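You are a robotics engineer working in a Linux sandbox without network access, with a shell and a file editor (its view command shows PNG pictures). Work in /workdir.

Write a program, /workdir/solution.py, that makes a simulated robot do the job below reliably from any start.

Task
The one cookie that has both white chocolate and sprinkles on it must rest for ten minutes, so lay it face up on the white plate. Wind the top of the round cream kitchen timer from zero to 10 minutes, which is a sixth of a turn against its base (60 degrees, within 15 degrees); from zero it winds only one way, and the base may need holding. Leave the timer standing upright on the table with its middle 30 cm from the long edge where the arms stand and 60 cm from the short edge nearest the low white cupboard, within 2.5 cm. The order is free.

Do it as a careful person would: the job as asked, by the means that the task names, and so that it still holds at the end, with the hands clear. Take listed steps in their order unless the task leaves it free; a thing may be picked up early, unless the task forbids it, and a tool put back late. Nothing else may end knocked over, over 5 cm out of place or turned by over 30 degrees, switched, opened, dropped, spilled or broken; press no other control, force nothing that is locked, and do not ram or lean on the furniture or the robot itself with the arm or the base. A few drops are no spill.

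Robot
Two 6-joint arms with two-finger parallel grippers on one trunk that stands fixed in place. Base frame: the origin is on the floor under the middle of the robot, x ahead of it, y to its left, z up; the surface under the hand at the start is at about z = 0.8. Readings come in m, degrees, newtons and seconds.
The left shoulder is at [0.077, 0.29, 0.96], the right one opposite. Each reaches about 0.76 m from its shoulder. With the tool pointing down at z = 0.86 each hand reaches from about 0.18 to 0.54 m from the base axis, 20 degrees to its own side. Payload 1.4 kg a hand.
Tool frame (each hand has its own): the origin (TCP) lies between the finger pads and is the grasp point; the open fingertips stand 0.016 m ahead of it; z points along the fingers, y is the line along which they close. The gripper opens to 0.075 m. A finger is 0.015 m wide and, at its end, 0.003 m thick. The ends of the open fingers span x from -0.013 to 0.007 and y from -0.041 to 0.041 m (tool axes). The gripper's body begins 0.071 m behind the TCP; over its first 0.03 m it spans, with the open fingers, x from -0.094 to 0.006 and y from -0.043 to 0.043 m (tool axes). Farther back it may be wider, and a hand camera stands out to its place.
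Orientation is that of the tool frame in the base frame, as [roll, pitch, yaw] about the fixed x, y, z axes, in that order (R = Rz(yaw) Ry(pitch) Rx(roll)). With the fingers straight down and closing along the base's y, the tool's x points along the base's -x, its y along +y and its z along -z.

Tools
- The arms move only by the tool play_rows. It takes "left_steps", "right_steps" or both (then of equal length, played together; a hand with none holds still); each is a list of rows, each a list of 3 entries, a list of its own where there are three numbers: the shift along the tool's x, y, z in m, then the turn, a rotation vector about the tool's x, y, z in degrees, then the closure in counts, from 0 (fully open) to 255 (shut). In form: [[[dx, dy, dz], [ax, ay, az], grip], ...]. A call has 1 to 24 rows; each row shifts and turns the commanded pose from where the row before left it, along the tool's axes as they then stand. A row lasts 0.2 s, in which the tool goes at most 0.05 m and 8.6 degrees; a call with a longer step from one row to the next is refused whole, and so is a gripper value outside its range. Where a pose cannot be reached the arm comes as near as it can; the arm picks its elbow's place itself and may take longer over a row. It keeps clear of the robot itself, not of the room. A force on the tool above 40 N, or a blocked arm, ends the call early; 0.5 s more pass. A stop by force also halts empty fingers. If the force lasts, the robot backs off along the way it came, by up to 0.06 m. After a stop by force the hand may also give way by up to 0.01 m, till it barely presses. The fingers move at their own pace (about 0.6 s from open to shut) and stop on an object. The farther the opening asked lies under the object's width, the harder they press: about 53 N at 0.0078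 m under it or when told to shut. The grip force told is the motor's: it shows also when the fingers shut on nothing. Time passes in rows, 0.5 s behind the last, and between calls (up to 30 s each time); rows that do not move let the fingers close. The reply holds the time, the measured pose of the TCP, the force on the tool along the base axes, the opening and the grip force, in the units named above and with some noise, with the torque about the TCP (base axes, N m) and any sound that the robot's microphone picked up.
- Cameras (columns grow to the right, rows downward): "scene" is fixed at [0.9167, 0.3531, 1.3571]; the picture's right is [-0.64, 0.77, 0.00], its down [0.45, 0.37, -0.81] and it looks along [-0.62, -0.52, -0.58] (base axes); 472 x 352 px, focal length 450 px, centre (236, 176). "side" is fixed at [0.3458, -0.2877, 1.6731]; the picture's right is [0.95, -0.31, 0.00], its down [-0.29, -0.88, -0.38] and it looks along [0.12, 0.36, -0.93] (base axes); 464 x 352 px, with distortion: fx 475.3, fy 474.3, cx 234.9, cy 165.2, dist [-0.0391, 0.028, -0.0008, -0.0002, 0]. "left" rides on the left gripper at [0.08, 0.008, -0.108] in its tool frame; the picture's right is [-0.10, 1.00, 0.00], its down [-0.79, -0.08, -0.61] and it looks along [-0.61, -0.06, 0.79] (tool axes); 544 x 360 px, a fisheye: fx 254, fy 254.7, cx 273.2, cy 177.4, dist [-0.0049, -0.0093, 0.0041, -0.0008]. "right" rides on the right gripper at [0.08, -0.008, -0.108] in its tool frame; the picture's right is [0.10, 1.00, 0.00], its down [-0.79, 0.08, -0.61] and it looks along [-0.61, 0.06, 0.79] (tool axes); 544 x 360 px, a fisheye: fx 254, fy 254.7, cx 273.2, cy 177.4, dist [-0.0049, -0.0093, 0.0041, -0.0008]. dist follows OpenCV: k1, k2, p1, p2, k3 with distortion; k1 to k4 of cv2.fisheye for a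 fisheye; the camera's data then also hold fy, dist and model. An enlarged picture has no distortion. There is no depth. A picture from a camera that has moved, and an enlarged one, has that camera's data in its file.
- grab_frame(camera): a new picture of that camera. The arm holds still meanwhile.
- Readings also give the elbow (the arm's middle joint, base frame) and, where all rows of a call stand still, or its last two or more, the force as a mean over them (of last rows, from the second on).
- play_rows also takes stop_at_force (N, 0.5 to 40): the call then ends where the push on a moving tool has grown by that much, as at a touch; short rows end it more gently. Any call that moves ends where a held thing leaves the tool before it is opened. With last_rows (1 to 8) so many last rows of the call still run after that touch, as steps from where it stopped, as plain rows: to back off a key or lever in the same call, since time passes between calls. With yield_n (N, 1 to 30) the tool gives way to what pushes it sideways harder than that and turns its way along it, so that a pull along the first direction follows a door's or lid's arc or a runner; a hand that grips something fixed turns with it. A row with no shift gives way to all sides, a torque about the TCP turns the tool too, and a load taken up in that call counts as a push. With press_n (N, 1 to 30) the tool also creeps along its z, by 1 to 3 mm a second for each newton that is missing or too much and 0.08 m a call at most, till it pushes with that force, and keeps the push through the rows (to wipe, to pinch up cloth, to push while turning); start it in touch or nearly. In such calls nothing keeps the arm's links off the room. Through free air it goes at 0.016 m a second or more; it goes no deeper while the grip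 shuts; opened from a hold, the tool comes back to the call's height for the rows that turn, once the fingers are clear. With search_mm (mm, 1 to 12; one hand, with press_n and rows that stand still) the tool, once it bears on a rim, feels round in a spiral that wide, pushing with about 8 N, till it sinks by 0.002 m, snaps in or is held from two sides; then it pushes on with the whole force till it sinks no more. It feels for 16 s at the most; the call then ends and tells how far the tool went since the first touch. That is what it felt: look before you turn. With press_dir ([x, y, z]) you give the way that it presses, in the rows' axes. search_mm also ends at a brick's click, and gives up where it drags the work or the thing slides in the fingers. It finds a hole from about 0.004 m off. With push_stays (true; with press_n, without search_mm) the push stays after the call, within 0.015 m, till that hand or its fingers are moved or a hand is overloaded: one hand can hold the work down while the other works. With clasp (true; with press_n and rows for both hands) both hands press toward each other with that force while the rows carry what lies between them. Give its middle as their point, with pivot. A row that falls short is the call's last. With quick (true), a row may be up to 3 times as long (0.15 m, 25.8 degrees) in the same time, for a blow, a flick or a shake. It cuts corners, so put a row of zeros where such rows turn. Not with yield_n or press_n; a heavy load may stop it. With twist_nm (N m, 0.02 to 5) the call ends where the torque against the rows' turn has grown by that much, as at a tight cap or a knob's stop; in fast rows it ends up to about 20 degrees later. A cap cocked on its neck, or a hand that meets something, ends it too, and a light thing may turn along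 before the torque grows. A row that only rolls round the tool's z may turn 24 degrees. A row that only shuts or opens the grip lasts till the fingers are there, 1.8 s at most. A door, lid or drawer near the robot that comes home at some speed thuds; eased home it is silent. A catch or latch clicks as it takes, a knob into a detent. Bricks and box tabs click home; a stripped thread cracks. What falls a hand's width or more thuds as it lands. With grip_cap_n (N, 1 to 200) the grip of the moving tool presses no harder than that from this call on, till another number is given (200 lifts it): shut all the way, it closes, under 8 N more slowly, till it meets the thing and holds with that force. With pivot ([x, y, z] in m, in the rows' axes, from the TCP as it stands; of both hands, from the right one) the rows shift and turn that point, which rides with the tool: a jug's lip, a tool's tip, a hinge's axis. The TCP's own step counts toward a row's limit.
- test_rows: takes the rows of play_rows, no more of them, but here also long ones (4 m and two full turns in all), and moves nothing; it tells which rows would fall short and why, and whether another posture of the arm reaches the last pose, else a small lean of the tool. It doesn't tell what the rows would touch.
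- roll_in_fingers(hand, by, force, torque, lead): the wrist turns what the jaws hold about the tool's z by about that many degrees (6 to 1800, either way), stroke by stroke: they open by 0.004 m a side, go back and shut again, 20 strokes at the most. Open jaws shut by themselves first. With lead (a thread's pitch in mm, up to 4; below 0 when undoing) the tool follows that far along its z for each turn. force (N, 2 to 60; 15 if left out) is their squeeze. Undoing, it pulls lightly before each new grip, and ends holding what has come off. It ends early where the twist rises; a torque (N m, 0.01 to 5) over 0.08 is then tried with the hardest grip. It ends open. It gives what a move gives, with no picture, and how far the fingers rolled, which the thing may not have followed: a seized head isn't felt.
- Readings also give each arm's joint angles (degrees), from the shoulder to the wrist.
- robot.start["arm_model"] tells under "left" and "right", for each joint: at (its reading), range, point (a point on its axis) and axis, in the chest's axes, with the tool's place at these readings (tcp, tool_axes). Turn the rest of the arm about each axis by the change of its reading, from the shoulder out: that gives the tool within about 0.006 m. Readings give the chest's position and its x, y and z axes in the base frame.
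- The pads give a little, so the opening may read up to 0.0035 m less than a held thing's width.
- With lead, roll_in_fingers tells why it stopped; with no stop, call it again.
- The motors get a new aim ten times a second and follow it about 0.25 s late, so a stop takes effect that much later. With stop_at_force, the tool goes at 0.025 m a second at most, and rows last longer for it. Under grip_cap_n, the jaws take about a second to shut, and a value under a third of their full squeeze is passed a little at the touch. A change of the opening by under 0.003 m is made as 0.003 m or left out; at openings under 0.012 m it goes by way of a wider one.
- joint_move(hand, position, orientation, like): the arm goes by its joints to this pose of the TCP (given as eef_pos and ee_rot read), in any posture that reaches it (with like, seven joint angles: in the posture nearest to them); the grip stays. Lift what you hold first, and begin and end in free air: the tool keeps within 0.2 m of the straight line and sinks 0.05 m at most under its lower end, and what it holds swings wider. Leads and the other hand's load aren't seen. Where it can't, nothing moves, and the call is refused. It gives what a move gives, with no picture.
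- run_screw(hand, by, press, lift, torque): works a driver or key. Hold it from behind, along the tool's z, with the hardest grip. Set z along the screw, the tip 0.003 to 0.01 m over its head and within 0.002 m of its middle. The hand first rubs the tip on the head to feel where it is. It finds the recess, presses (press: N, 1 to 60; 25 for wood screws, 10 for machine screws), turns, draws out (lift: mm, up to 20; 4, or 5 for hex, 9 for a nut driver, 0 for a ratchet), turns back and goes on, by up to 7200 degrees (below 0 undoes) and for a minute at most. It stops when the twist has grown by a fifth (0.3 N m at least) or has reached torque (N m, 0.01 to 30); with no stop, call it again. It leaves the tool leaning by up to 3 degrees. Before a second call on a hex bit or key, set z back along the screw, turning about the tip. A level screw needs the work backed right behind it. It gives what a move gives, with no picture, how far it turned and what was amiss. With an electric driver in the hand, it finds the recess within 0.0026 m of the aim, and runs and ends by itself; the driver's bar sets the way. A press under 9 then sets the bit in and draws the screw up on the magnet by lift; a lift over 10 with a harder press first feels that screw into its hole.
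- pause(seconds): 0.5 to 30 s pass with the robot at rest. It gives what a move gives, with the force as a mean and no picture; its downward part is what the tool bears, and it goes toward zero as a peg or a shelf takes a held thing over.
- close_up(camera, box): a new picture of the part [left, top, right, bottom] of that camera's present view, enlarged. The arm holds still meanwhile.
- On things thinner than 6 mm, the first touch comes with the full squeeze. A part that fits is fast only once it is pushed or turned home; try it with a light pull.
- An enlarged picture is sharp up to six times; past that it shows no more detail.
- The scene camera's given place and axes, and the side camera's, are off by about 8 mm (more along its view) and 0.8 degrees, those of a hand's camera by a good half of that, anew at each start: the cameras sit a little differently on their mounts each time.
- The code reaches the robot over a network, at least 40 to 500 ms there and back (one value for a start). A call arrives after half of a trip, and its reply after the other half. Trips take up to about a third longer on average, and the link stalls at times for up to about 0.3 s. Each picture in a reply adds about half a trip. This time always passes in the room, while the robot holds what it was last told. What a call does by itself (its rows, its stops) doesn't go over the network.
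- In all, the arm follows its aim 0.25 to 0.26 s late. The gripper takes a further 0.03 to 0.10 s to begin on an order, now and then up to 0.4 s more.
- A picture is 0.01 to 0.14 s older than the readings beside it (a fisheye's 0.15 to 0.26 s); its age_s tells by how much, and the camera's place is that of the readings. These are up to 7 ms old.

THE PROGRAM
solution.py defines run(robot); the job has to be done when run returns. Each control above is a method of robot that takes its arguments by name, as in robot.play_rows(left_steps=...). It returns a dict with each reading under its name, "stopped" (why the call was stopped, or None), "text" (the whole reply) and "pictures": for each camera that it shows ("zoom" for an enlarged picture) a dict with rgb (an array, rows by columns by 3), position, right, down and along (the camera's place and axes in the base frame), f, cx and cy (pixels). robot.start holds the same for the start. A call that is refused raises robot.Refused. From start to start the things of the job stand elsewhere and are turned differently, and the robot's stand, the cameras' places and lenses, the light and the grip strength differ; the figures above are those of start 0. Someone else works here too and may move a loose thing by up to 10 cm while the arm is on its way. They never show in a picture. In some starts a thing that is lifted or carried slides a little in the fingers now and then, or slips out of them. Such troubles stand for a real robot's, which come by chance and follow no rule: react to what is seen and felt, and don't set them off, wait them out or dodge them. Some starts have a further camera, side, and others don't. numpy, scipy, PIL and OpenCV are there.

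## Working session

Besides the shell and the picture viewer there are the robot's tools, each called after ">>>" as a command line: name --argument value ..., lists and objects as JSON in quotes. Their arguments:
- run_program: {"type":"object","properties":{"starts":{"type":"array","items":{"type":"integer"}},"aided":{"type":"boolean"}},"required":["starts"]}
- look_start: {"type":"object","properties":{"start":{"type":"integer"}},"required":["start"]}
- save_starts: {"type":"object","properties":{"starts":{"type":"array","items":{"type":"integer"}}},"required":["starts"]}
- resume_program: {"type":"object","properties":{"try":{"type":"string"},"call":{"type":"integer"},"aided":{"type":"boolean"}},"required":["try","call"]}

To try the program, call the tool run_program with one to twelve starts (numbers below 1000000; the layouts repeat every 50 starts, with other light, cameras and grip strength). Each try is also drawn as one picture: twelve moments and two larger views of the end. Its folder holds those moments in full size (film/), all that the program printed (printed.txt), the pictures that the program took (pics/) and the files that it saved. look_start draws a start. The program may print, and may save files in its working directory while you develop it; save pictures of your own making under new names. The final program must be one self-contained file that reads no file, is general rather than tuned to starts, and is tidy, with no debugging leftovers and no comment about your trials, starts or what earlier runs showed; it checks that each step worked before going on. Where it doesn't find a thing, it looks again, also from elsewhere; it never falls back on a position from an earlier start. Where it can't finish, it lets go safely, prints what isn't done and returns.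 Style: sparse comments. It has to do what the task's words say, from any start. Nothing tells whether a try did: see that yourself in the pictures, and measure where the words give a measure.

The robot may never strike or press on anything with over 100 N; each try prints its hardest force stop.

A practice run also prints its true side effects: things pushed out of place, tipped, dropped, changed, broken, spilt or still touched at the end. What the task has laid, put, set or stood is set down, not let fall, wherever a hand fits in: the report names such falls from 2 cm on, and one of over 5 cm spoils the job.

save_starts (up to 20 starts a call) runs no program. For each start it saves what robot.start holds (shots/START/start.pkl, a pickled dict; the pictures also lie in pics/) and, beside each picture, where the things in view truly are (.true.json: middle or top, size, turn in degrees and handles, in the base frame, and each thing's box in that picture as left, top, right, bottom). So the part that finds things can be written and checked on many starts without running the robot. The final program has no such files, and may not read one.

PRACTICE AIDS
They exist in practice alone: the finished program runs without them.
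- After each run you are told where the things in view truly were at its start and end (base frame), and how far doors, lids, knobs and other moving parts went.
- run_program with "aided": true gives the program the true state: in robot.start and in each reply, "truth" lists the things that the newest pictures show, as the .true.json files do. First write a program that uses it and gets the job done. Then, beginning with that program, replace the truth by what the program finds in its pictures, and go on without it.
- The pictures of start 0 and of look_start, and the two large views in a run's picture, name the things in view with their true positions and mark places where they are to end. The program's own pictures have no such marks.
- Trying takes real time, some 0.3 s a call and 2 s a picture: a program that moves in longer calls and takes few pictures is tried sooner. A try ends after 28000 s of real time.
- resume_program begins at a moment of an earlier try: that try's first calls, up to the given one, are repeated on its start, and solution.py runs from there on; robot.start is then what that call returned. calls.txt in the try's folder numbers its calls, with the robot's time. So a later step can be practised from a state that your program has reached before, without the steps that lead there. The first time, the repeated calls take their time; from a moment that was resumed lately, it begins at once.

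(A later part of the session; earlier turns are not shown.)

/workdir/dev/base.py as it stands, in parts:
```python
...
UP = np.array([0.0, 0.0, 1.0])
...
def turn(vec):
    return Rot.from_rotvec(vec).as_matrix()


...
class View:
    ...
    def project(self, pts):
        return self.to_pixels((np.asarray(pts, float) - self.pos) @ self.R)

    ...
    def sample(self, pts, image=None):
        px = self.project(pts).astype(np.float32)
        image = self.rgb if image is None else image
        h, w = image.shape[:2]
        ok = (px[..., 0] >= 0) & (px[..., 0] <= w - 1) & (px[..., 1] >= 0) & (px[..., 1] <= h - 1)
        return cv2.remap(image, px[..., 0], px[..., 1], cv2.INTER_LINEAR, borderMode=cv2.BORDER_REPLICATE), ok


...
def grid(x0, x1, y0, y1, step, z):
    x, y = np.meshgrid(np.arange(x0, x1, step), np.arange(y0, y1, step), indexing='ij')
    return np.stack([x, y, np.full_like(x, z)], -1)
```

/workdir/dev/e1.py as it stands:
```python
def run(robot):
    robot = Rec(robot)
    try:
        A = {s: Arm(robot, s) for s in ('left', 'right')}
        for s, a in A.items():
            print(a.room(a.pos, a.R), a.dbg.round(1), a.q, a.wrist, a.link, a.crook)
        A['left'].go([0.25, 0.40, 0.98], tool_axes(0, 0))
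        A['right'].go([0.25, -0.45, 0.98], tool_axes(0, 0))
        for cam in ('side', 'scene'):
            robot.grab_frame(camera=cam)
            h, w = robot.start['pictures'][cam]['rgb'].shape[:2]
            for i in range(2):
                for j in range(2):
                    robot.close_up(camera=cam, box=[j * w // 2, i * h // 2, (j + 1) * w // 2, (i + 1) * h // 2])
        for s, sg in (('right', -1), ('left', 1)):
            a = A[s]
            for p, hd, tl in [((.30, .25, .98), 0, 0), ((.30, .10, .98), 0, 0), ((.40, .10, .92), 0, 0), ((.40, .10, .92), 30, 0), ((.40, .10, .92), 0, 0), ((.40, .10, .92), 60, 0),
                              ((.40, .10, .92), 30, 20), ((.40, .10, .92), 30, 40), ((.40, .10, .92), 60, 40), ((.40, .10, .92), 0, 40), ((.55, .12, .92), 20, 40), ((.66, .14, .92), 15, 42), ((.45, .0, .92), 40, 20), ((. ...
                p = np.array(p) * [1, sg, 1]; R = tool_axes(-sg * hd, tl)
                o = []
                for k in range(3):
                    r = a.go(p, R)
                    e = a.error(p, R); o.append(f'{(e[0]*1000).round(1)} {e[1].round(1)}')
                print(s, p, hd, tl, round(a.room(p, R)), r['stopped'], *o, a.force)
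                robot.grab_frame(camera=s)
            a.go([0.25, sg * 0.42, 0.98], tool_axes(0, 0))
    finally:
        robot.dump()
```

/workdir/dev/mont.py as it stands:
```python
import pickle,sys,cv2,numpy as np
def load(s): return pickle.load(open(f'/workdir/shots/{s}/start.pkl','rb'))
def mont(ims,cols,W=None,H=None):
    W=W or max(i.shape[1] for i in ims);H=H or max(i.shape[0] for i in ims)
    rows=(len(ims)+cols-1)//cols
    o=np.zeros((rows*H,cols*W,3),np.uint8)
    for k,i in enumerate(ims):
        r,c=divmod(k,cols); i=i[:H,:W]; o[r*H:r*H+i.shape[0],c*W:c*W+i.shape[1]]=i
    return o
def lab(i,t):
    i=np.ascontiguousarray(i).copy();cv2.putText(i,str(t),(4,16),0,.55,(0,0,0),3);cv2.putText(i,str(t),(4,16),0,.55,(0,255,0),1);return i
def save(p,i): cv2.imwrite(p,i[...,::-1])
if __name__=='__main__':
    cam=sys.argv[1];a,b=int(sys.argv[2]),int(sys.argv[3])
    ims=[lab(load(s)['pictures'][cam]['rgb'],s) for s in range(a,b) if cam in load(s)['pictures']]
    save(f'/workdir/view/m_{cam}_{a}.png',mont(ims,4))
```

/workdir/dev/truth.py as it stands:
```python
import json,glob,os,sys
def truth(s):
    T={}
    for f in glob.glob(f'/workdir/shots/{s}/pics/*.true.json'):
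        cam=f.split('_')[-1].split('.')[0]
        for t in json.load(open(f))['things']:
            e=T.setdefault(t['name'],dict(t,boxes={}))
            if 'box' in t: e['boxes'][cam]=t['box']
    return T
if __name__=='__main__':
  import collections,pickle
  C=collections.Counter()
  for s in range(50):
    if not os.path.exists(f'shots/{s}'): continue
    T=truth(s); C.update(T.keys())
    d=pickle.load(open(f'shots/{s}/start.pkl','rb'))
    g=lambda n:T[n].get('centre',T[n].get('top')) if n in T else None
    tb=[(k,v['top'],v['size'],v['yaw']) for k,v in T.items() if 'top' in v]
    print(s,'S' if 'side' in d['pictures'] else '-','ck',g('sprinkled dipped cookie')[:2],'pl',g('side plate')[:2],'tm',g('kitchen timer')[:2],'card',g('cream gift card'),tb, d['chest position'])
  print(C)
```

>>> run_program --starts '[0,1,7]' --aided true

```text
start 0: the program ran to its end; ended at 119 s after 134 calls; force stops 0; side effects: none; picture: runs/004_start0/film.png
truly, at the start (base frame, m): sprinkled dipped cookie middle [0.39, -0.184, 0.804], turned -176.0 degrees; side plate middle [0.529, -0.103, 0.81], turned -87.0 degrees; dial middle [0.641, 0.067, 0.848], turned to 0.0 degrees (shut 0.0, open 355.0); kitchen timer middle [0.641, 0.067, 0.817], turned 165.0 degrees; pine work table top [0.77, 0.3, 0.8], turned -90.0 degrees; bent silver twist tie middle [0.427, -0.337, 0.801]; gold twist tie middle [0.58, -0.286, 0.801]; pink twist tie middle [0.58, -0.307, 0.801]; small steel spoon middle [0.656, 0.174, 0.805], turned -102.0 degrees; small glass bowl of sprinkles middle [0.613, 0.327, 0.815], turned -90.0 degrees; cream gift card middle [0.58, -0.375, 0.8], turned -4.0 degrees; near right dipped cookie middle [0.665, 0.26, 0.804],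 turned -90.0 degrees; sheet of baking paper middle [0.67, 0.294, 0.8], its own corners [[0.527, 0.373, 0.8], [0.528, 0.214, 0.8], [0.813, 0.215, 0.8], [0.812, 0.374, 0.8]], 100% lying open
truly, at the end (base frame, m): sprinkled dipped cookie middle [0.39, -0.184, 0.804], turned -176.0 degrees; side plate middle [0.529, -0.103, 0.81], turned -87.0 degrees; dial middle [0.641, 0.067, 0.848], turned to 0.0 degrees (shut 0.0, open 355.0); kitchen timer middle [0.641, 0.067, 0.817], turned 165.0 degrees; pine work table top [0.77, 0.3, 0.8], turned -90.0 degrees; bent silver twist tie middle [0.427, -0.337, 0.801]; cream gift card middle [0.58, -0.375, 0.8], turned -4.0 degrees; stirring spoon middle [0.525, 0.63, 0.807], turned -82.0 degrees; pen middle [0.6, -0.45, 0.805], turned -2.0 degrees; pink twist tie middle [0.58, -0.307, 0.801]; gold twist tie middle [0.58, -0.286, 0.801]; small glass bowl of sprinkles middle [0.613, 0.327, 0.815], turned -90.0 degrees
truly, parts that move: dial turns from 0 (shut) to 355 (open) degrees: 0 at the start, 0 to 0 on the way, 0 at the end
 [-2.  -1.2 -1. ] [-0.4  0.6 -0.1] [-0.6 -1.5 -0.5] [-0.4  0.3 -0.2] [ 0.4  0.5 -1.1]
right [ 0.3  -0.25  0.98] 0 0 12 None [ 5.9 -2.5  0.3] [ 0.2 -1.1  0.6] [ 0.  -1.4  0.3] [ 0.1 -0.3 -0.2] [-2.7 -0.6  0.4] [ 0.   0.4 -0.1] [-2.5 -0.8 -1.9]
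left [0.3  0.25 0.98] 0 0 12 None [-5.9  0.6 -1.6] [-0.5  0.2 -0.2] [ 2.8 -1.5  0.3] [-0.4 -0.3 -0. ] [ 1.6 -0.5  0.3] [ 0.   0.1 -0.1] [0.6 0.3 0.4]
left [0.3  0.1  0.98] 0 0 10 None [ 1.2  1.1 -1. ] [0.  0.1 0. ] [0.3 0.  0. ] [0.1 0.  0. ] [ 0.3  0.  -0.1] [0.1 0.  0. ] [0.  0.9 0.2]
left [0.4  0.1  0.92] 0 0 14 None [-3.6 -1.3  2.4] [ 0.1 -0.2  0.3] [ 0.7  1.4 -0.9] [0.1 0.  0. ] [ 1.8  0.6 -0.6] [ 0.1 -0.2  0. ] [-3.5  1.7 -0.8]
left [0.4  0.1  0.92] 30 0 13 None [ 1.   0.7 -1.4] [-0.3 -0.1  0.5] [-0.8  0.4  0. ] [-0.1  0.3  0. ] [-0.3 -0.2  0.3] [-0.1  0.2  0. ] [-8.1  4.7 -2.1]
left [0.4  0.1  0.92] 0 0 14 None [-1.5 -1.8 -6.6] [ 0.7  0.7 -1.3] [1.3 0.3 0. ] [ 0.1 -0.3  0. ] [ 1.   0.3 -0.1] [ 0.1 -0.1  0. ] [-1.8  0.7 -0.3]
left [0.4  0.1  0.92] 60 0 14 None [0.4 1.9 1.1] [-0.1  0.2  1.3] [-0.3 -0.4  0.8] [-0.2 -0.2 -0.2] [-0.5  0.3  2.7] [-0.1  0.  -0.2] [-2.   1.9 -1.3]
left [0.4  0.1  0.92] 30 20 43 None [ 0.2 -3.6 -2.3] [ 0.2  0.3 -0.7] [ 0.   0.4 -0.9] [-0.1 -0.  -0.1] [-0.7  0.5  0.3] [-0.2 -0.1 -0.1] [ 2.7 -1.7 -0.2]
left [0.4  0.1  0.92] 30 40 54 None [ 0.9 -0.3  1.6] [ 0.1 -0.   0.6] [0.2 0.7 0.1] [0.  0.2 0.4] [-0.4 -0.1 -0.3] [0.1 0.  0.2] [ 2.  -1.2  0.8]
left [0.4  0.1  0.92] 60 40 59 None [-2.   1.2  2.1] [ 0.1 -0.9 -0.2] [ 0.3  0.4 -0.6] [ 0.  -0.1 -0.2] [ 0.1  0.2 -0.4] [ 0.  -0.1 -0.3] [-2.6  0.1 -1.5]
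left [0.4  0.1  0.92] 0 40 59 None [0.9 0.3 0.7] [-0.5  0.5 -0. ] [ 1.  -0.2  1.2] [-0.2  0.1  0.2] [ 0.7 -0.9  0.9] [ 0.  -0.1  0.1] [0.8 0.6 1.5]
left [0.55 0.12 0.92] 20 40 62 None [-1.9  0.6  2.8] [ 0.  -0.6  0.2] [-0.1  0.6 -1.6] [ 0.3 -0.1  0.1] [ 0.7 -0.6  0.1] [ 0.1  0.1 -0.1] [-7.4  2.2 -0.7]
left [0.66 0.14 0.92] 15 42 17 None [ 1.3 -5.   0.1] [-0.1  0.  -0.3] [ -2.1   1.5 -13.3] [0.3 1.5 0.2] [ 0.   0.8 -2.4] [-0.   0.1  0.2] [11.6 -3.2  0.5]
left [0.45 0.   0.92] 40 20 30 None [ 2.4  4.2 -0.4] [ 0.2 -0.7 -0.3] [-0.9  2.6  0.3] [ 0.2 -0.2  0.1] [ 1.4 -2.3 12.3] [-0.7 -0.8 -0. ] [-6.1  5.7 -2.1]
left [0.4 0.2 0.9] 15 0 23 None [-3.8 -1.6 -5.7] [0.1 1.1 0. ] [-1.8 -0.5 -2.7] [0.1 0.7 0.1] [ 0.8 -0.2  2.2] [-0.1 -0.1 -0.2] [ 1.5 -0.7 -0.8]
left [0.3  0.25 0.98] 0 0 12 None [4.1 2.  1.1] [ 0.1 -1.  -0.5] [-0.5  1.6  0.1] [ 0.  -0.2  0.4] [-0.7 -0.4  0.1] [-0.1 -0.2  0.3] [-0.3 -0.1 -0.1]

start 1: the program ran to its end; ended at 151 s after 134 calls; force stops 0; side effects: none; picture: runs/004_start1/film.png
truly, at the start (base frame, m): sprinkled dipped cookie middle [0.372, -0.178, 0.804], turned 147.0 degrees; side plate middle [0.624, -0.167, 0.81], turned 115.0 degrees; dial middle [0.533, 0.002, 0.848], turned to 0.0 degrees (shut 0.0, open 355.0); kitchen timer middle [0.533, 0.002, 0.817], turned -66.0 degrees; pine work table top [0.77, 0.3, 0.8], turned -90.0 degrees; bent silver twist tie middle [0.427, -0.337, 0.801]; gold twist tie middle [0.58, -0.286, 0.801]; pink twist tie middle [0.58, -0.307, 0.801]; small steel spoon middle [0.656, 0.174, 0.805], turned -102.0 degrees; small glass bowl of sprinkles middle [0.613, 0.327, 0.815], turned -90.0 degrees; cream gift card middle [0.58, -0.375, 0.8], turned -4.0 degrees; near right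 dipped cookie middle [0.665, 0.26, 0.804], turned -90.0 degrees; sheet of baking paper middle [0.67, 0.294, 0.8], its own corners [[0.527, 0.373, 0.8], [0.528, 0.214, 0.8], [0.813, 0.215, 0.8], [0.812, 0.374, 0.8]], 100% lying open
truly, at the end (base frame, m): sprinkled dipped cookie middle [0.372, -0.178, 0.804], turned 147.0 degrees; side plate middle [0.624, -0.167, 0.81], turned 115.0 degrees; dial middle [0.533, 0.002, 0.848], turned to 0.0 degrees (shut 0.0, open 355.0); kitchen timer middle [0.533, 0.002, 0.817], turned -66.0 degrees; pine work table top [0.77, 0.3, 0.8], turned -90.0 degrees; bent silver twist tie middle [0.427, -0.337, 0.801]; cream gift card middle [0.58, -0.375, 0.8], turned -4.0 degrees; stirring spoon middle [0.525, 0.63, 0.807], turned -82.0 degrees; pen middle [0.6, -0.45, 0.805], turned -2.0 degrees; pink twist tie middle [0.58, -0.307, 0.801]; gold twist tie middle [0.58, -0.286, 0.801]; small glass bowl of sprinkles middle [0.613, 0.327, 0.815], turned -90.0 degrees
truly, parts that move: dial turns from 0 (shut) to 355 (open) degrees: 0 at the start, 0 to 0 on the way, 0 at the end
[0.2 0.1 0.2] [-0.3  0.1  1.4] [ 0.2 -0.   0.2] [ 4.5  1.5 -0.8]
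right [ 0.3  -0.25  0.98] 0 0 13 None [ 1.8 -0.8  3.9] [-0.3 -0.5 -0.1] [-1.6 -1.1  0. ] [-0.4  0.2 -0.2] [-1.1 -1.  -0.4] [-0.3  0.2 -0.3] [ 0.3 -0.4  0.4]
left [0.3  0.25 0.98] 0 0 13 None [ 3.  -0.8  2.7] [-0.4 -0.4 -0.3] [ 3.1 -0.4  1.8] [-0.4 -0.3  0.2] [-0.6 -0.6 -1.2] [ 0.1  0.4 -0. ] [3.  0.3 1.5]
left [0.3  0.1  0.98] 0 0 10 None [-2.5 -0.3  1.1] [-0.3  0.4  0. ] [ 0.  -0.5  0. ] [ 0.  -0.3  0. ] [ 0.7  0.2 -0.3] [ 0.1 -0.3  0.1] [-2.9  1.2 -2.4]
left [0.4  0.1  0.92] 0 0 14 None [-3.2  1.1  0.8] [ 0.3 -0.2  0.2] [ 2.   0.6 -1.4] [0.1 0.  0. ] [ 1.5  0.4 -1.3] [ 0.2  0.1 -0. ] [-1.6  0.5 -0.6]
left [0.4  0.1  0.92] 30 0 13 None [0.2 1.8 1.7] [ 0.  -0.   0.3] [-0.6  0.1  0. ] [0.1 0.2 0.2] [ 1.2 -1.8 -0.2] [-0.3 -0.3 -0. ] [-2.9  2.6 -0.6]
left [0.4  0.1  0.92] 0 0 14 None [-1.1 -1.6 -7.6] [ 0.3  1.1 -1.3] [0.7 0.2 2.2] [-0.3 -0.1  0.1] [-0.9 -0.2 -0.1] [-0.1 -0.1  0.2] [ 4.1 -2.6  0.7]
left [0.4  0.1  0.92] 60 0 14 None [0.7 0.4 0.9] [-0.1  0.1  1.1] [-1.1 -0.4 -2.3] [ 0.2  0.1 -0.1] [-2.   0.9 -2. ] [ 0.3  0.3 -0.2] [-0.1  0.3 -1.7]
left [0.4  0.1  0.92] 30 20 43 None [ 2.5 -2.8  4. ] [ 0.  -0.4 -1.1] [-1.7  0.  -0.2] [-0.2  0.1  0. ] [-1.   0.7 -0.6] [ 0.  -0.   0.1] [-0.9  0.2 -0.7]
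left [0.4  0.1  0.92] 30 40 54 None [ 2.5 -0.1  2.4] [ 0.1 -0.3  0.5] [ 0.1  0.9 -1.1] [ 0.1 -0.   0.3] [-0.1  0.7 -0.9] [-0.1 -0.1 -0.1] [ 1.9 -1.9  0.3]
left [0.4  0.1  0.92] 60 40 59 None [-1.1  0.6  3.4] [-0.4 -0.3  0.2] [-1.  -0.4  0.9] [-0.2  0.   0.1] [-0.8 -0.1 -0.8] [ 0.2  0.1 -0.2] [-4.3  2.5 -0.6]
left [0.4  0.1  0.92] 0 40 59 None [ 2.4  1.  -0.3] [-0.1 -0.2 -0.6] [ 0.3 -0.9 -0.1] [ 0.1  0.2 -0.2] [ 0.4 -0.5  0.3] [0.  0.  0.4] [ 3.2 -0.1  0.5]
left [0.55 0.12 0.92] 20 40 62 None [0.4 1.2 3.7] [-0.2 -0.8  0.8] [ 0.1  0.9 -0.1] [ 0.3 -0.2 -0.1] [-0.9 -0.1 -0.6] [ 0.   0.3 -0.4] [-5.5  1.9 -1.3]
left [0.66 0.14 0.92] 15 42 17 None [-0.8 -3.5 -4.1] [ 0.   0.4 -0.5] [1.5 0.6 2.6] [-0.1  0.   0.1] [ -3.2   1.5 -16. ] [0.3 1.6 0.1] [11.6 -2.4  1.1]
left [0.45 0.   0.92] 40 20 30 None [ 2.1  0.1 -1.9] [ 0.6 -0.5  0.3] [ 1.7 -1.8  5.2] [-0.4 -0.7 -0.2] [-2.5  0.1  1.1] [-0.   0.3 -0.2] [ 6.4 -4.9  0.6]
left [0.4 0.2 0.9] 15 0 23 None [ 2.2 -2.7 -0.3] [-0.8 -0.1 -0.1] [ 0.1  0.9 -0.2] [ 0.1 -0.   0.2] [-0.3  0.6 -0.7] [0.2 0.  0.1] [ 2.5 -0.5 -0.5]
left [0.3  0.25 0.98] 0 0 13 None [-0.6  1.   2.1] [ 0.2 -0.3 -0.3] [-1.   0.9  1. ] [ 0.2 -0.3 -0.3] [-1.2  0.6  0.3] [ 0.1 -0.1  0.3] [-1.3  0.  -0.9]

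start 7: the program ran to its end; ended at 155 s after 134 calls; force stops 0; side effects: none; picture: runs/004_start7/film.png
truly, at the start (base frame, m): sprinkled dipped cookie middle [0.378, -0.089, 0.804], turned 174.0 degrees; side plate middle [0.625, -0.053, 0.81], turned -64.0 degrees; dial middle [0.679, 0.124, 0.848], turned to 0.0 degrees (shut 0.0, open 355.0); kitchen timer middle [0.679, 0.124, 0.817], turned 145.0 degrees; pine work table top [0.77, 0.4, 0.8], turned -90.0 degrees; bent silver twist tie middle [0.427, -0.237, 0.801]; gold twist tie middle [0.58, -0.186, 0.801]; pink twist tie middle [0.58, -0.207, 0.801]; cream gift card middle [0.58, -0.275, 0.8], turned -4.0 degrees; small steel spoon middle [0.656, 0.274, 0.805], turned -102.0 degrees; small glass bowl of sprinkles middle [0.613, 0.427, 0.815], turned -90.0 degrees; near right dipped cookie middle [0.665, 0.36, 0.804], turned -90.0 degrees; pen middle [0.6, -0.35, 0.805], turned -2.0 degrees; sheet of baking paper middle [0.67, 0.394, 0.8], its own corners [[0.527, 0.473, 0.8], [0.528, 0.314, 0.8], [0.813, 0.315, 0.8], [0.812, 0.474, 0.8]], 100% lying open
truly, at the end (base frame, m): sprinkled dipped cookie middle [0.378, -0.089, 0.804], turned 174.0 degrees; side plate middle [0.625, -0.053, 0.81], turned -64.0 degrees; dial middle [0.679, 0.124, 0.848], turned to 0.0 degrees (shut 0.0, open 355.0); kitchen timer middle [0.679, 0.124, 0.817], turned 145.0 degrees; pine work table top [0.77, 0.4, 0.8], turned -90.0 degrees; bent silver twist tie middle [0.427, -0.237, 0.801]; pen middle [0.6, -0.35, 0.805], turned -2.0 degrees; small glass bowl of sprinkles middle [0.613, 0.427, 0.815], turned -90.0 degrees; cream gift card middle [0.58, -0.275, 0.8], turned -4.0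 degrees; pink twist tie middle [0.58, -0.207, 0.801]; stirring spoon middle [0.525, 0.73, 0.807], turned -82.0 degrees; gold twist tie middle [0.58, -0.186, 0.801]
truly, parts that move: dial turns from 0 (shut) to 355 (open) degrees: 0 at the start, 0 to 0 on the way, 0 at the end; peg jaw turns from 0 (shut) to 14 (open) degrees: -0 at the start, -0 to -0 on the way, -0 at the end; peg jaw turns from 0 (shut) to 14 (open) degrees: -0 at the start, -0 to -0 on the way, -0 at the end
  0.8 -1.4] [-0.2  0.3  0. ] [-1.9 -2.  -0.7] [-0.2  0.5 -0.1] [-1.7 -0.3 -2.7]
right [ 0.3  -0.25  0.98] 0 0 12 None [ 4.1 -0.2  2.4] [ 0.2 -1.2  0.8] [ 0.2 -0.2  1.2] [ 0.1 -0.2 -0.2] [-0.7 -0.5  0.8] [ 0.1 -0.  -0.2] [1.1 0.2 1.1]
left [0.3  0.25 0.98] 0 0 12 None [-4.7 -1.3  0.9] [-0.6 -0.2 -0.2] [ 1.2 -1.2  0. ] [-0.   0.  -0.4] [1.1 0.1 0.2] [-0.   0.1 -0. ] [-0.5 -0.8 -1.3]
left [0.3  0.1  0.98] 0 0 10 None [ 1.  -0.5  0.8] [-0.3 -0.4 -0. ] [-0.2  0.4  0.8] [ 0.  -0.3  0.3] [-0.3  0.5 -0.7] [ 0.1  0.1 -0.1] [-3.3  2.8 -3.5]
left [0.4  0.1  0.92] 0 0 14 None [-1.9  0.3  0.9] [ 0.4  0.1 -0. ] [ 2.4 -0.6 -1. ] [ 0.1 -0.1  0.1] [ 1.8 -0.1 -2.1] [0.1 0.3 0.1] [ 2.2 -1.4  0.4]
left [0.4  0.1  0.92] 30 0 13 None [-1.7  2.3  1.3] [-0.3  0.1  0.2] [-0.8  0.3  1.3] [-0.1 -0.  -0. ] [-0.1  0.   0. ] [-0.   0.1  0. ] [-4.7  3.5 -0.7]
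left [0.4  0.1  0.92] 0 0 14 None [ 1.5 -2.7 -6.2] [ 0.4  0.2 -0.7] [ 0.1  0.8 -0.5] [ 0.1 -0.1  0. ] [-0.9  0.3  0. ] [ 0.1 -0.1  0. ] [-1.6  0.  -1.6]
left [0.4  0.1  0.92] 60 0 14 None [0.9 1.4 0.7] [-0.2  0.2  0.7] [-0.7 -1.1  0.6] [-0.1  0.1  0.1] [-0.4  0.  -0.9] [-0.   0.2 -0.1] [ 4.7 -3.1  0.6]
left [0.4  0.1  0.92] 30 20 43 None [-0.6 -1.6  0.6] [ 0.1  0.1 -1. ] [0.6 0.1 0.1] [-0.2  0.   0.3] [ 0.2  1.4 -0.6] [ 0.2 -0.1  0.2] [ 3.2 -2.2  0.7]
left [0.4  0.1  0.92] 30 40 54 None [1.5 0.  1.9] [ 0.1 -0.1  0.2] [-1.2  0.8 -0.5] [0.2 0.  0.1] [-0.9  0.5 -0.4] [ 0.1 -0.1  0. ] [ 0.8 -0.9 -1.3]
left [0.4  0.1  0.92] 60 40 59 None [ 0.2 -0.8  3.2] [-0.8 -0.7 -0.2] [-0.7 -0.8  0.6] [-0.2  0.1 -0.2] [-0.6 -0.1 -1.1] [ 0.   0.4 -0.2] [-3.3  1.1 -1.4]
left [0.4  0.1  0.92] 0 40 59 None [1.1 2.6 0.2] [-0.1 -0.5  0.1] [ 0.5 -0.3  0.8] [ 0.1 -0.2  0.1] [-0.3  0.3  0.2] [0.4 0.3 0. ] [-2.9  2.6 -1.1]
left [0.55 0.12 0.92] 20 40 62 None [-0.4 -1.2  1. ] [-0.1 -0.5  0.3] [ 0.3 -1.3  0.2] [-0.1  0.1 -0. ] [ 0.9 -0.3  0.4] [-0.1  0.1 -0. ] [-3.  -0.5 -0.3]
left [0.66 0.14 0.92] 15 42 17 None [-1.7  1.8 -0.3] [ 0.3  0.3 -0.4] [0.2 0.4 1.1] [ 0.1 -0.  -0.1] [0.7 0.3 1.1] [-0.1 -0.1  0.1] [-6.3  1.2 -0.7]
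left [0.45 0.   0.92] 40 20 30 None [  0.4  -0.4 -12.2] [0.7 0.8 0.2] [ 0.1 -0.5 -2.6] [0.  0.4 0. ] [-0.4 -0.7  0.8] [-0.1  0.2  0. ] [ 0.4 -0.8 -1.1]
left [0.4 0.2 0.9] 15 0 23 None [1.5 0.5 4. ] [-0.7 -0.7 -0.4] [-0.9  0.5  1.9] [-0.3 -0.3  0.1] [-0.8  0.4  1.8] [-0.3 -0.3  0.1] [-8.3  3.1 -2.3]
left [0.3  0.25 0.98] 0 0 12 None [ 4.5 -4.5 -1.2] [ 0.5  0.3 -0.3] [-0.1  0.5  0.3] [0.3 0.2 0.3] [-1.3  0.2 -0.4] [0.1 0.3 0.4] [-0.4 -0.2  0.3]
```

```bash
cd /workdir; head -3 runs/004_start0/printed.txt; cat > dev/ld.py <<'E'
import sys,pickle,json,glob,os
sys.path.insert(0,'/workdir/dev')
from mont import *
from truth import truth
import numpy as np
np.set_printoptions(suppress=True,linewidth=200,precision=4)
def log(run): return pickle.load(open(f'/workdir/runs/{run}/log.pkl','rb'))
E
python3 - <<'E'
import sys; sys.path.insert(0,'dev')
from ld import *; from base import *
L=log('004_start0')
ims=[]
for n,kw,r in L:
    if n=='grab_frame' and kw['camera']=='right': ims.append(lab(r['pictures']['right']['rgb'],len(ims)))
save('view/z.png',mont(ims[:12],4))
k=[i for i,(n,kw,r) in enumerate(L) if n=='play_rows' and 'left_steps' in kw and abs(r['left_eef_pos'][0]-.66)<.01]
for i in range(k[0],k[0]+9):
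    n,kw,r=L[i]; print(n,len(kw.get('left_steps',[])),r['left_eef_pos'],r['left_joint angles'],r['left_wrist_force'],[x for x in r if 'reach' in x])
print(L[k[0]+3][2]['truth'][:2])
E
```

```text
7.727893076369639 [ 16.5  83.   80.3  89.7 -31.3] [31.4 16.5  0.  83.1 80.2 89.7 31.3] [-4.40042969e-02  6.12486960e-05 -1.66298935e-01] 0.07397578563795622 13.749832169925625
7.647157284017723 [17.  82.4 80.4 89.7 31.7] [32.  17.1  0.  82.3 80.4 90.3 31.7] [-4.39216996e-02  2.09106772e-06 -1.66314881e-01] 0.07398776528490625 13.748293578346122
right [ 0.3  -0.25  0.98] 0 0 12 None [ 2.   0.3 -1.3] [0.2 0.  0.3] [ 1.8  0.3 -0.7] [-0. -0.  0.] [ 0.9  0.8 -0.1] [-0.   0.1  0. ] [ 1.6 -0.9 -0.7]
play_rows 4 [0.6613, 0.135, 0.9201] [15.3, 58.6, 0.0, 38.2, 41.2, 90.0, 0.1] [-12.7, 3.1, -1.8] []
play_rows 1 [0.6579, 0.1415, 0.9067] [14.8, 58.3, 0.0, 41.1, 40.1, 89.9, 0.1] [7.6, -3.3, 0.2] []
play_rows 1 [0.66, 0.1408, 0.9176] [14.9, 57.1, 0.0, 41.5, 39.5, 90.0, 0.1] [11.6, -3.2, 0.5] []Traceback (most recent call last):
  File "<stdin>", line 10, in <module>
KeyError: 'left_eef_pos'
```

View /workdir/view/z.png

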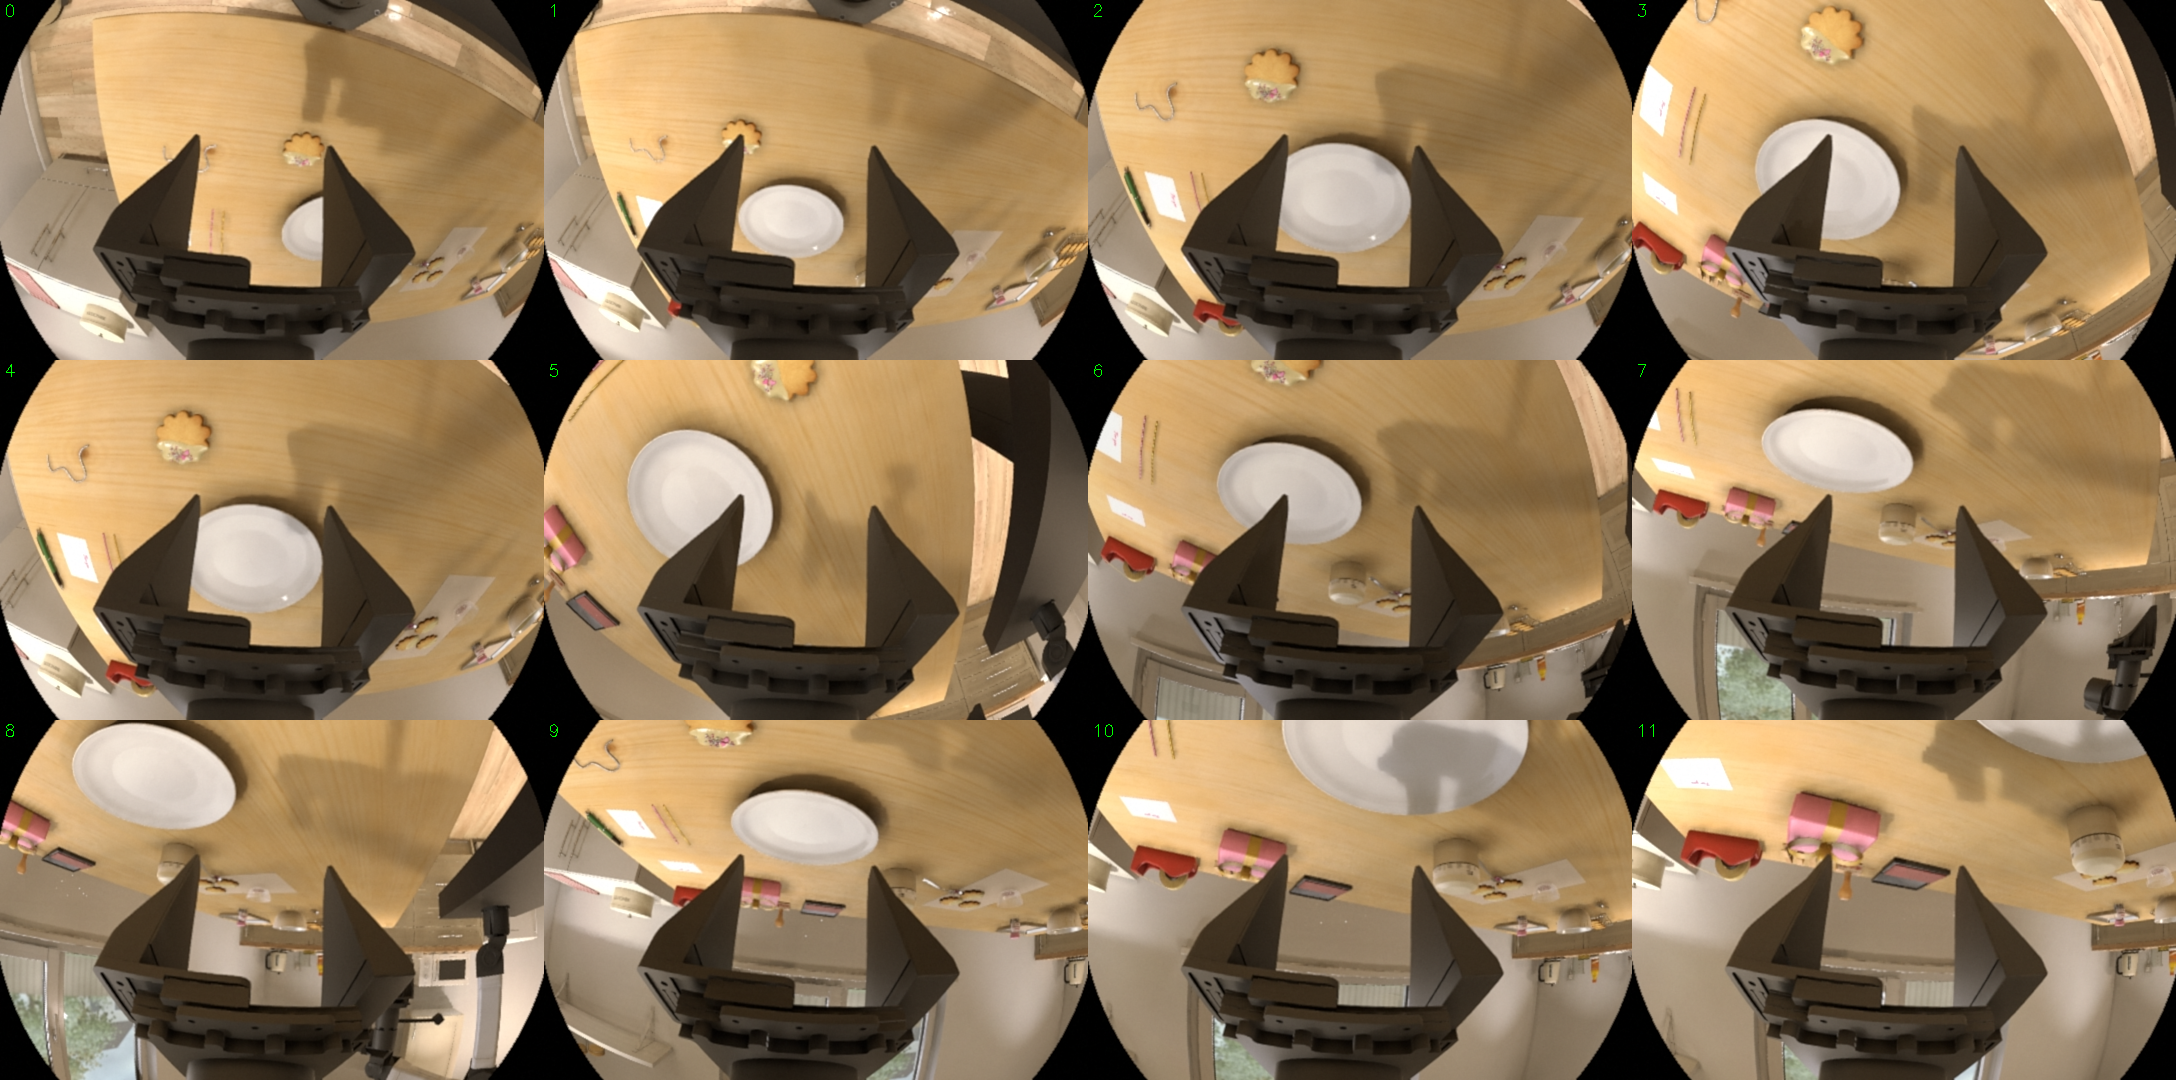

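```bash
cd /workdir; python3 - <<'E'
import sys; sys.path.insert(0,'dev')
from ld import *; from base import *
L=log('004_start0')
P=[(n,kw['camera'],list(r['pictures'].values())[0]) for n,kw,r in L if n in('grab_frame','close_up')]
print([(i,p[0][0],p[1],p[2]['rgb'].shape[:2],round(p[2]['f'])) for i,p in enumerate(P)][:14])
G=grid(.15,.8,-.55,.3,.0015,.8)
ims=[]
for i in (0,3,5,11,12,16):
    v=View(P[i][2]); o,ok=v.sample(G); o[~ok]=0
    g=np.log(o.astype(np.float32)+8); g=g[...,1]*.5+g[...,2]*.5
    h=cv2.GaussianBlur(g,(0,0),1)-cv2.GaussianBlur(g,(0,0),5)
    ims+= [o,np.repeat(np.clip(128+h*4000,0,255).astype(np.uint8)[...,None],3,2)]
save('view/z.png',mont(ims,4))
E
```

```text
[(0, 'g', 'side', (352, 464), 475), (1, 'c', 'side', (354, 464), 941), (2, 'c', 'side', (354, 464), 941), (3, 'c', 'side', (354, 464), 939), (4, 'c', 'side', (354, 464), 939), (5, 'g', 'scene', (352, 472), 450), (6, 'c', 'scene', (352, 472), 899), (7, 'c', 'scene', (352, 472), 899), (8, 'c', 'scene', (352, 472), 899), (9, 'c', 'scene', (352, 472), 899), (10, 'g', 'right', (360, 544), 254), (11, 'g', 'right', (360, 544), 254), (12, 'g', 'right', (360, 544), 254), (13, 'g', 'right', (360, 544), 254)]
```

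View /workdir/view/z.png

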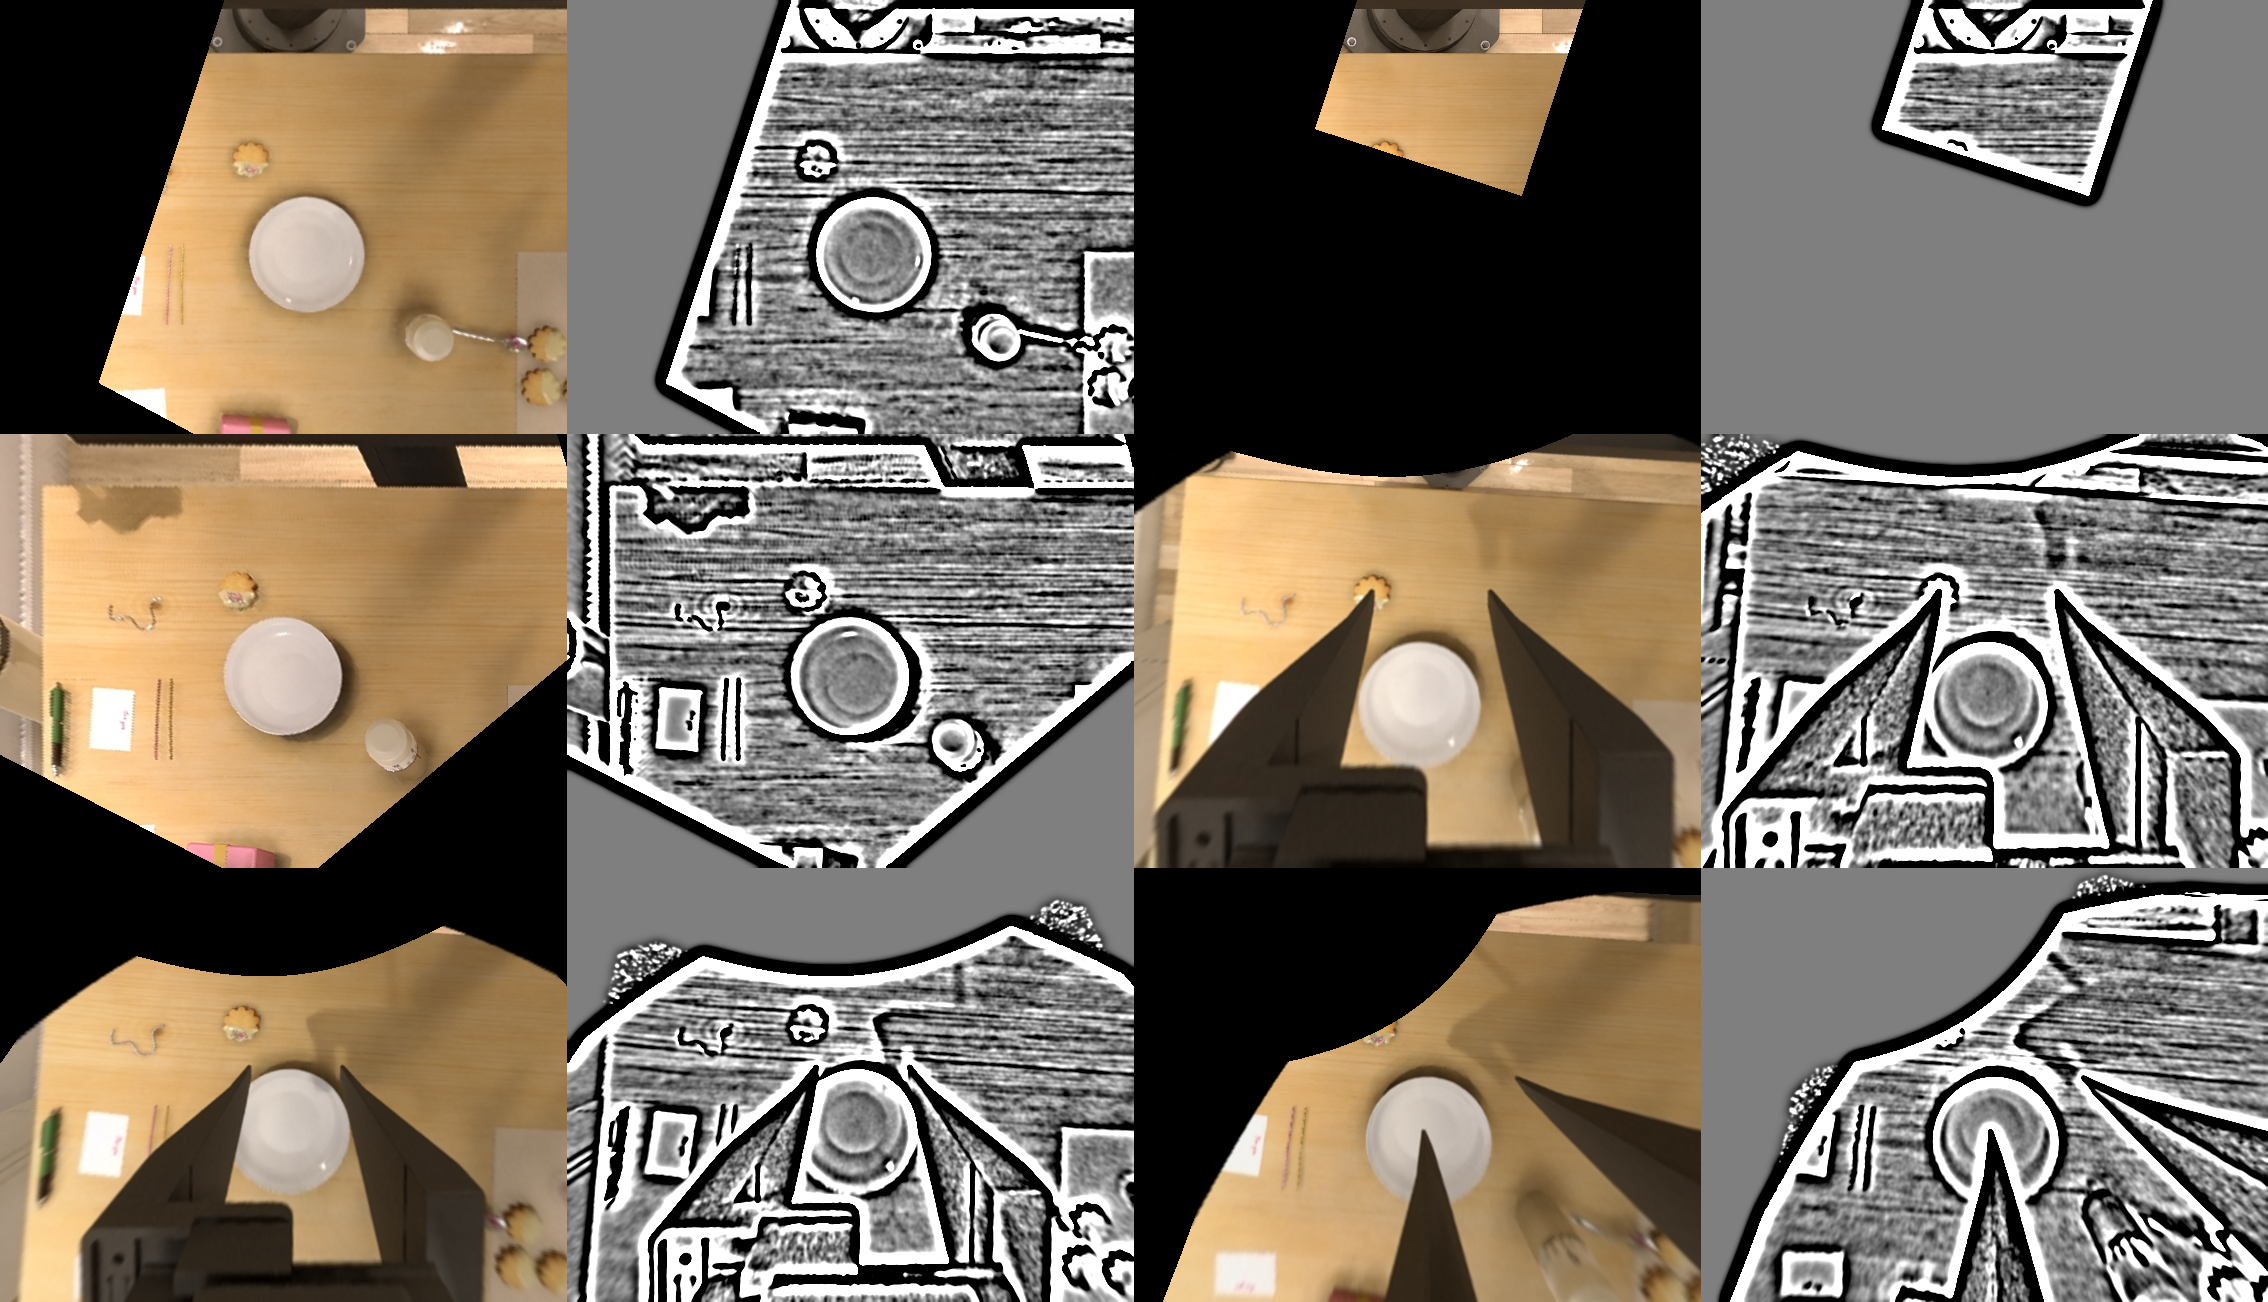

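```bash
cd /workdir; cat > dev/fitbox.py <<'E'
import sys; sys.path.insert(0,'/workdir/dev')
from ld import *; from base import *
import copy
A=np.linspace(0,2*np.pi,90,endpoint=False); C=np.stack([np.cos(A),np.sin(A),0*A],1)
def model(t):
    n=t['name']; c=np.array(t.get('centre',[0,0,0]))
    b=np.array([c[0],c[1],0.8])
    if n=='side plate': return np.vstack([b+C*.0843+UP*.0195,b+C*.05])
    if 'cookie' in n: return np.vstack([b+C*.0268+UP*.001,b+C*.0262+UP*.006])
    if n=='kitchen timer': return np.vstack([b+C*.031+UP*.001,b+C*.031+UP*.034])
    if 'card' in n:
        a=np.radians(t['yaw']); u=np.array([np.cos(a),np.sin(a),0]); v=np.cross(UP,u)
        return np.array([b+u*i*.045+v*j*.03 for i in(-1,0,1) for j in(-1,0,1)])
    if n in('gold twist tie','pink twist tie'): return np.array(t['corners'])
def boxobs(r):
    return [(t['name'],model(t),np.array(t['box'])) for t in r['truth'] if 'box' in t and model(t) is not None]
def res(v,obs):
    o=[]
    for n,m,b in obs:
        p=v.project(m)+.5; 
        if (p<-999).any(): o+=[0]*4; continue
        e=np.r_[p.min(0),p.max(0)]-b
        h,w=v.rgb.shape[:2]
        e[[b[0]<=0,b[1]<=0,b[2]>=w,b[3]>=h]]=0
        o+=list(e)
    return np.array(o)
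def moved(v,x):
    w=copy.copy(v); w.R=turn(x[:3])@v.R; w.pos=v.pos+x[3:]; return w
if __name__=='__main__':
  for run in sys.argv[1:]:
    L=log(run); last=L[0][2]
    for n,kw,r in L:
        if 'left_eef_pos' in r: last=r
        if n=='grab_frame' and kw['camera'] in('left','right'):
            s=kw['camera']; v=View(r['pictures'][s]); obs=boxobs(r)
            if len(obs)<3: continue
            x=np.zeros(6)
            for sc in (10,3,1):
                f=lambda x:np.r_[res(moved(v,x),obs),x[:3]/.1,x[3:]/.02]
                o=least_squares(f,x,loss='cauchy',f_scale=sc,x_scale=.01); x=o.x
            Rt=Rot.from_euler('xyz',last[s+'_ee_rot'],degrees=True).as_matrix(); p=np.array(last[s+'_eef_pos'])
            dt=turn(x[:3])@(p-v.pos)+v.pos+x[3:]-p
            e=res(moved(v,x),obs)
            print(run[-2:],s[0],np.round(last[s+'_joint angles']).astype(int)[[0,1,3,4,5,6]],'base',np.degrees(x[:3]).round(1),'tool',np.degrees(x[:3]@Rt).round(1),'tcp',(dt*1000).round(0),(dt@Rt*1000).round(0),len(obs),(abs(e)<1.5).sum())
E
python3 dev/fitbox.py 004_start0 004_start1 004_start7
```

```text
(no output)
```

```bash
cd /workdir; python3 - <<'E'
import sys; sys.path.insert(0,'dev')
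from ld import *
L=log('004_start0')
r=[r for n,kw,r in L if n=='grab_frame'][3]
print(r.keys(), r['text'][:300]); print(r['truth'][:2]); print(r['pictures']['right'].keys())
E
ls runs/004_start0/pics | head -20
```

```text
dict_keys(['stopped', 'text', 'taken', 'truth', 'pictures']) taken
[{'name': 'sprinkled dipped cookie', 'centre': [0.39, -0.184, 0.804], 'size': [0.053, 0.055, 0.008], 'yaw': -176.0, 'tilt': 0, 'foot_top_z': [0.8, 0.808]}, {'name': 'side plate', 'centre': [0.529, -0.103, 0.81], 'size': [0.17, 0.167, 0.02], 'yaw': -87.0, 'tilt': 0, 'foot_top_z': [0.8, 0.82]}]
dict_keys(['position', 'right', 'down', 'along', 'f', 'cx', 'cy', 'fy', 'dist', 'model', 'age_s', 'rgb'])
000_left.json
000_left.png
000_right.json
000_right.png
000_scene.json
000_scene.png
000_side.json
000_side.png
004_side.json
004_side.png
005_zoom.json
005_zoom.png
006_zoom.json
006_zoom.png
007_zoom.json
007_zoom.png
008_zoom.json
008_zoom.png
009_scene.json
009_scene.png
```

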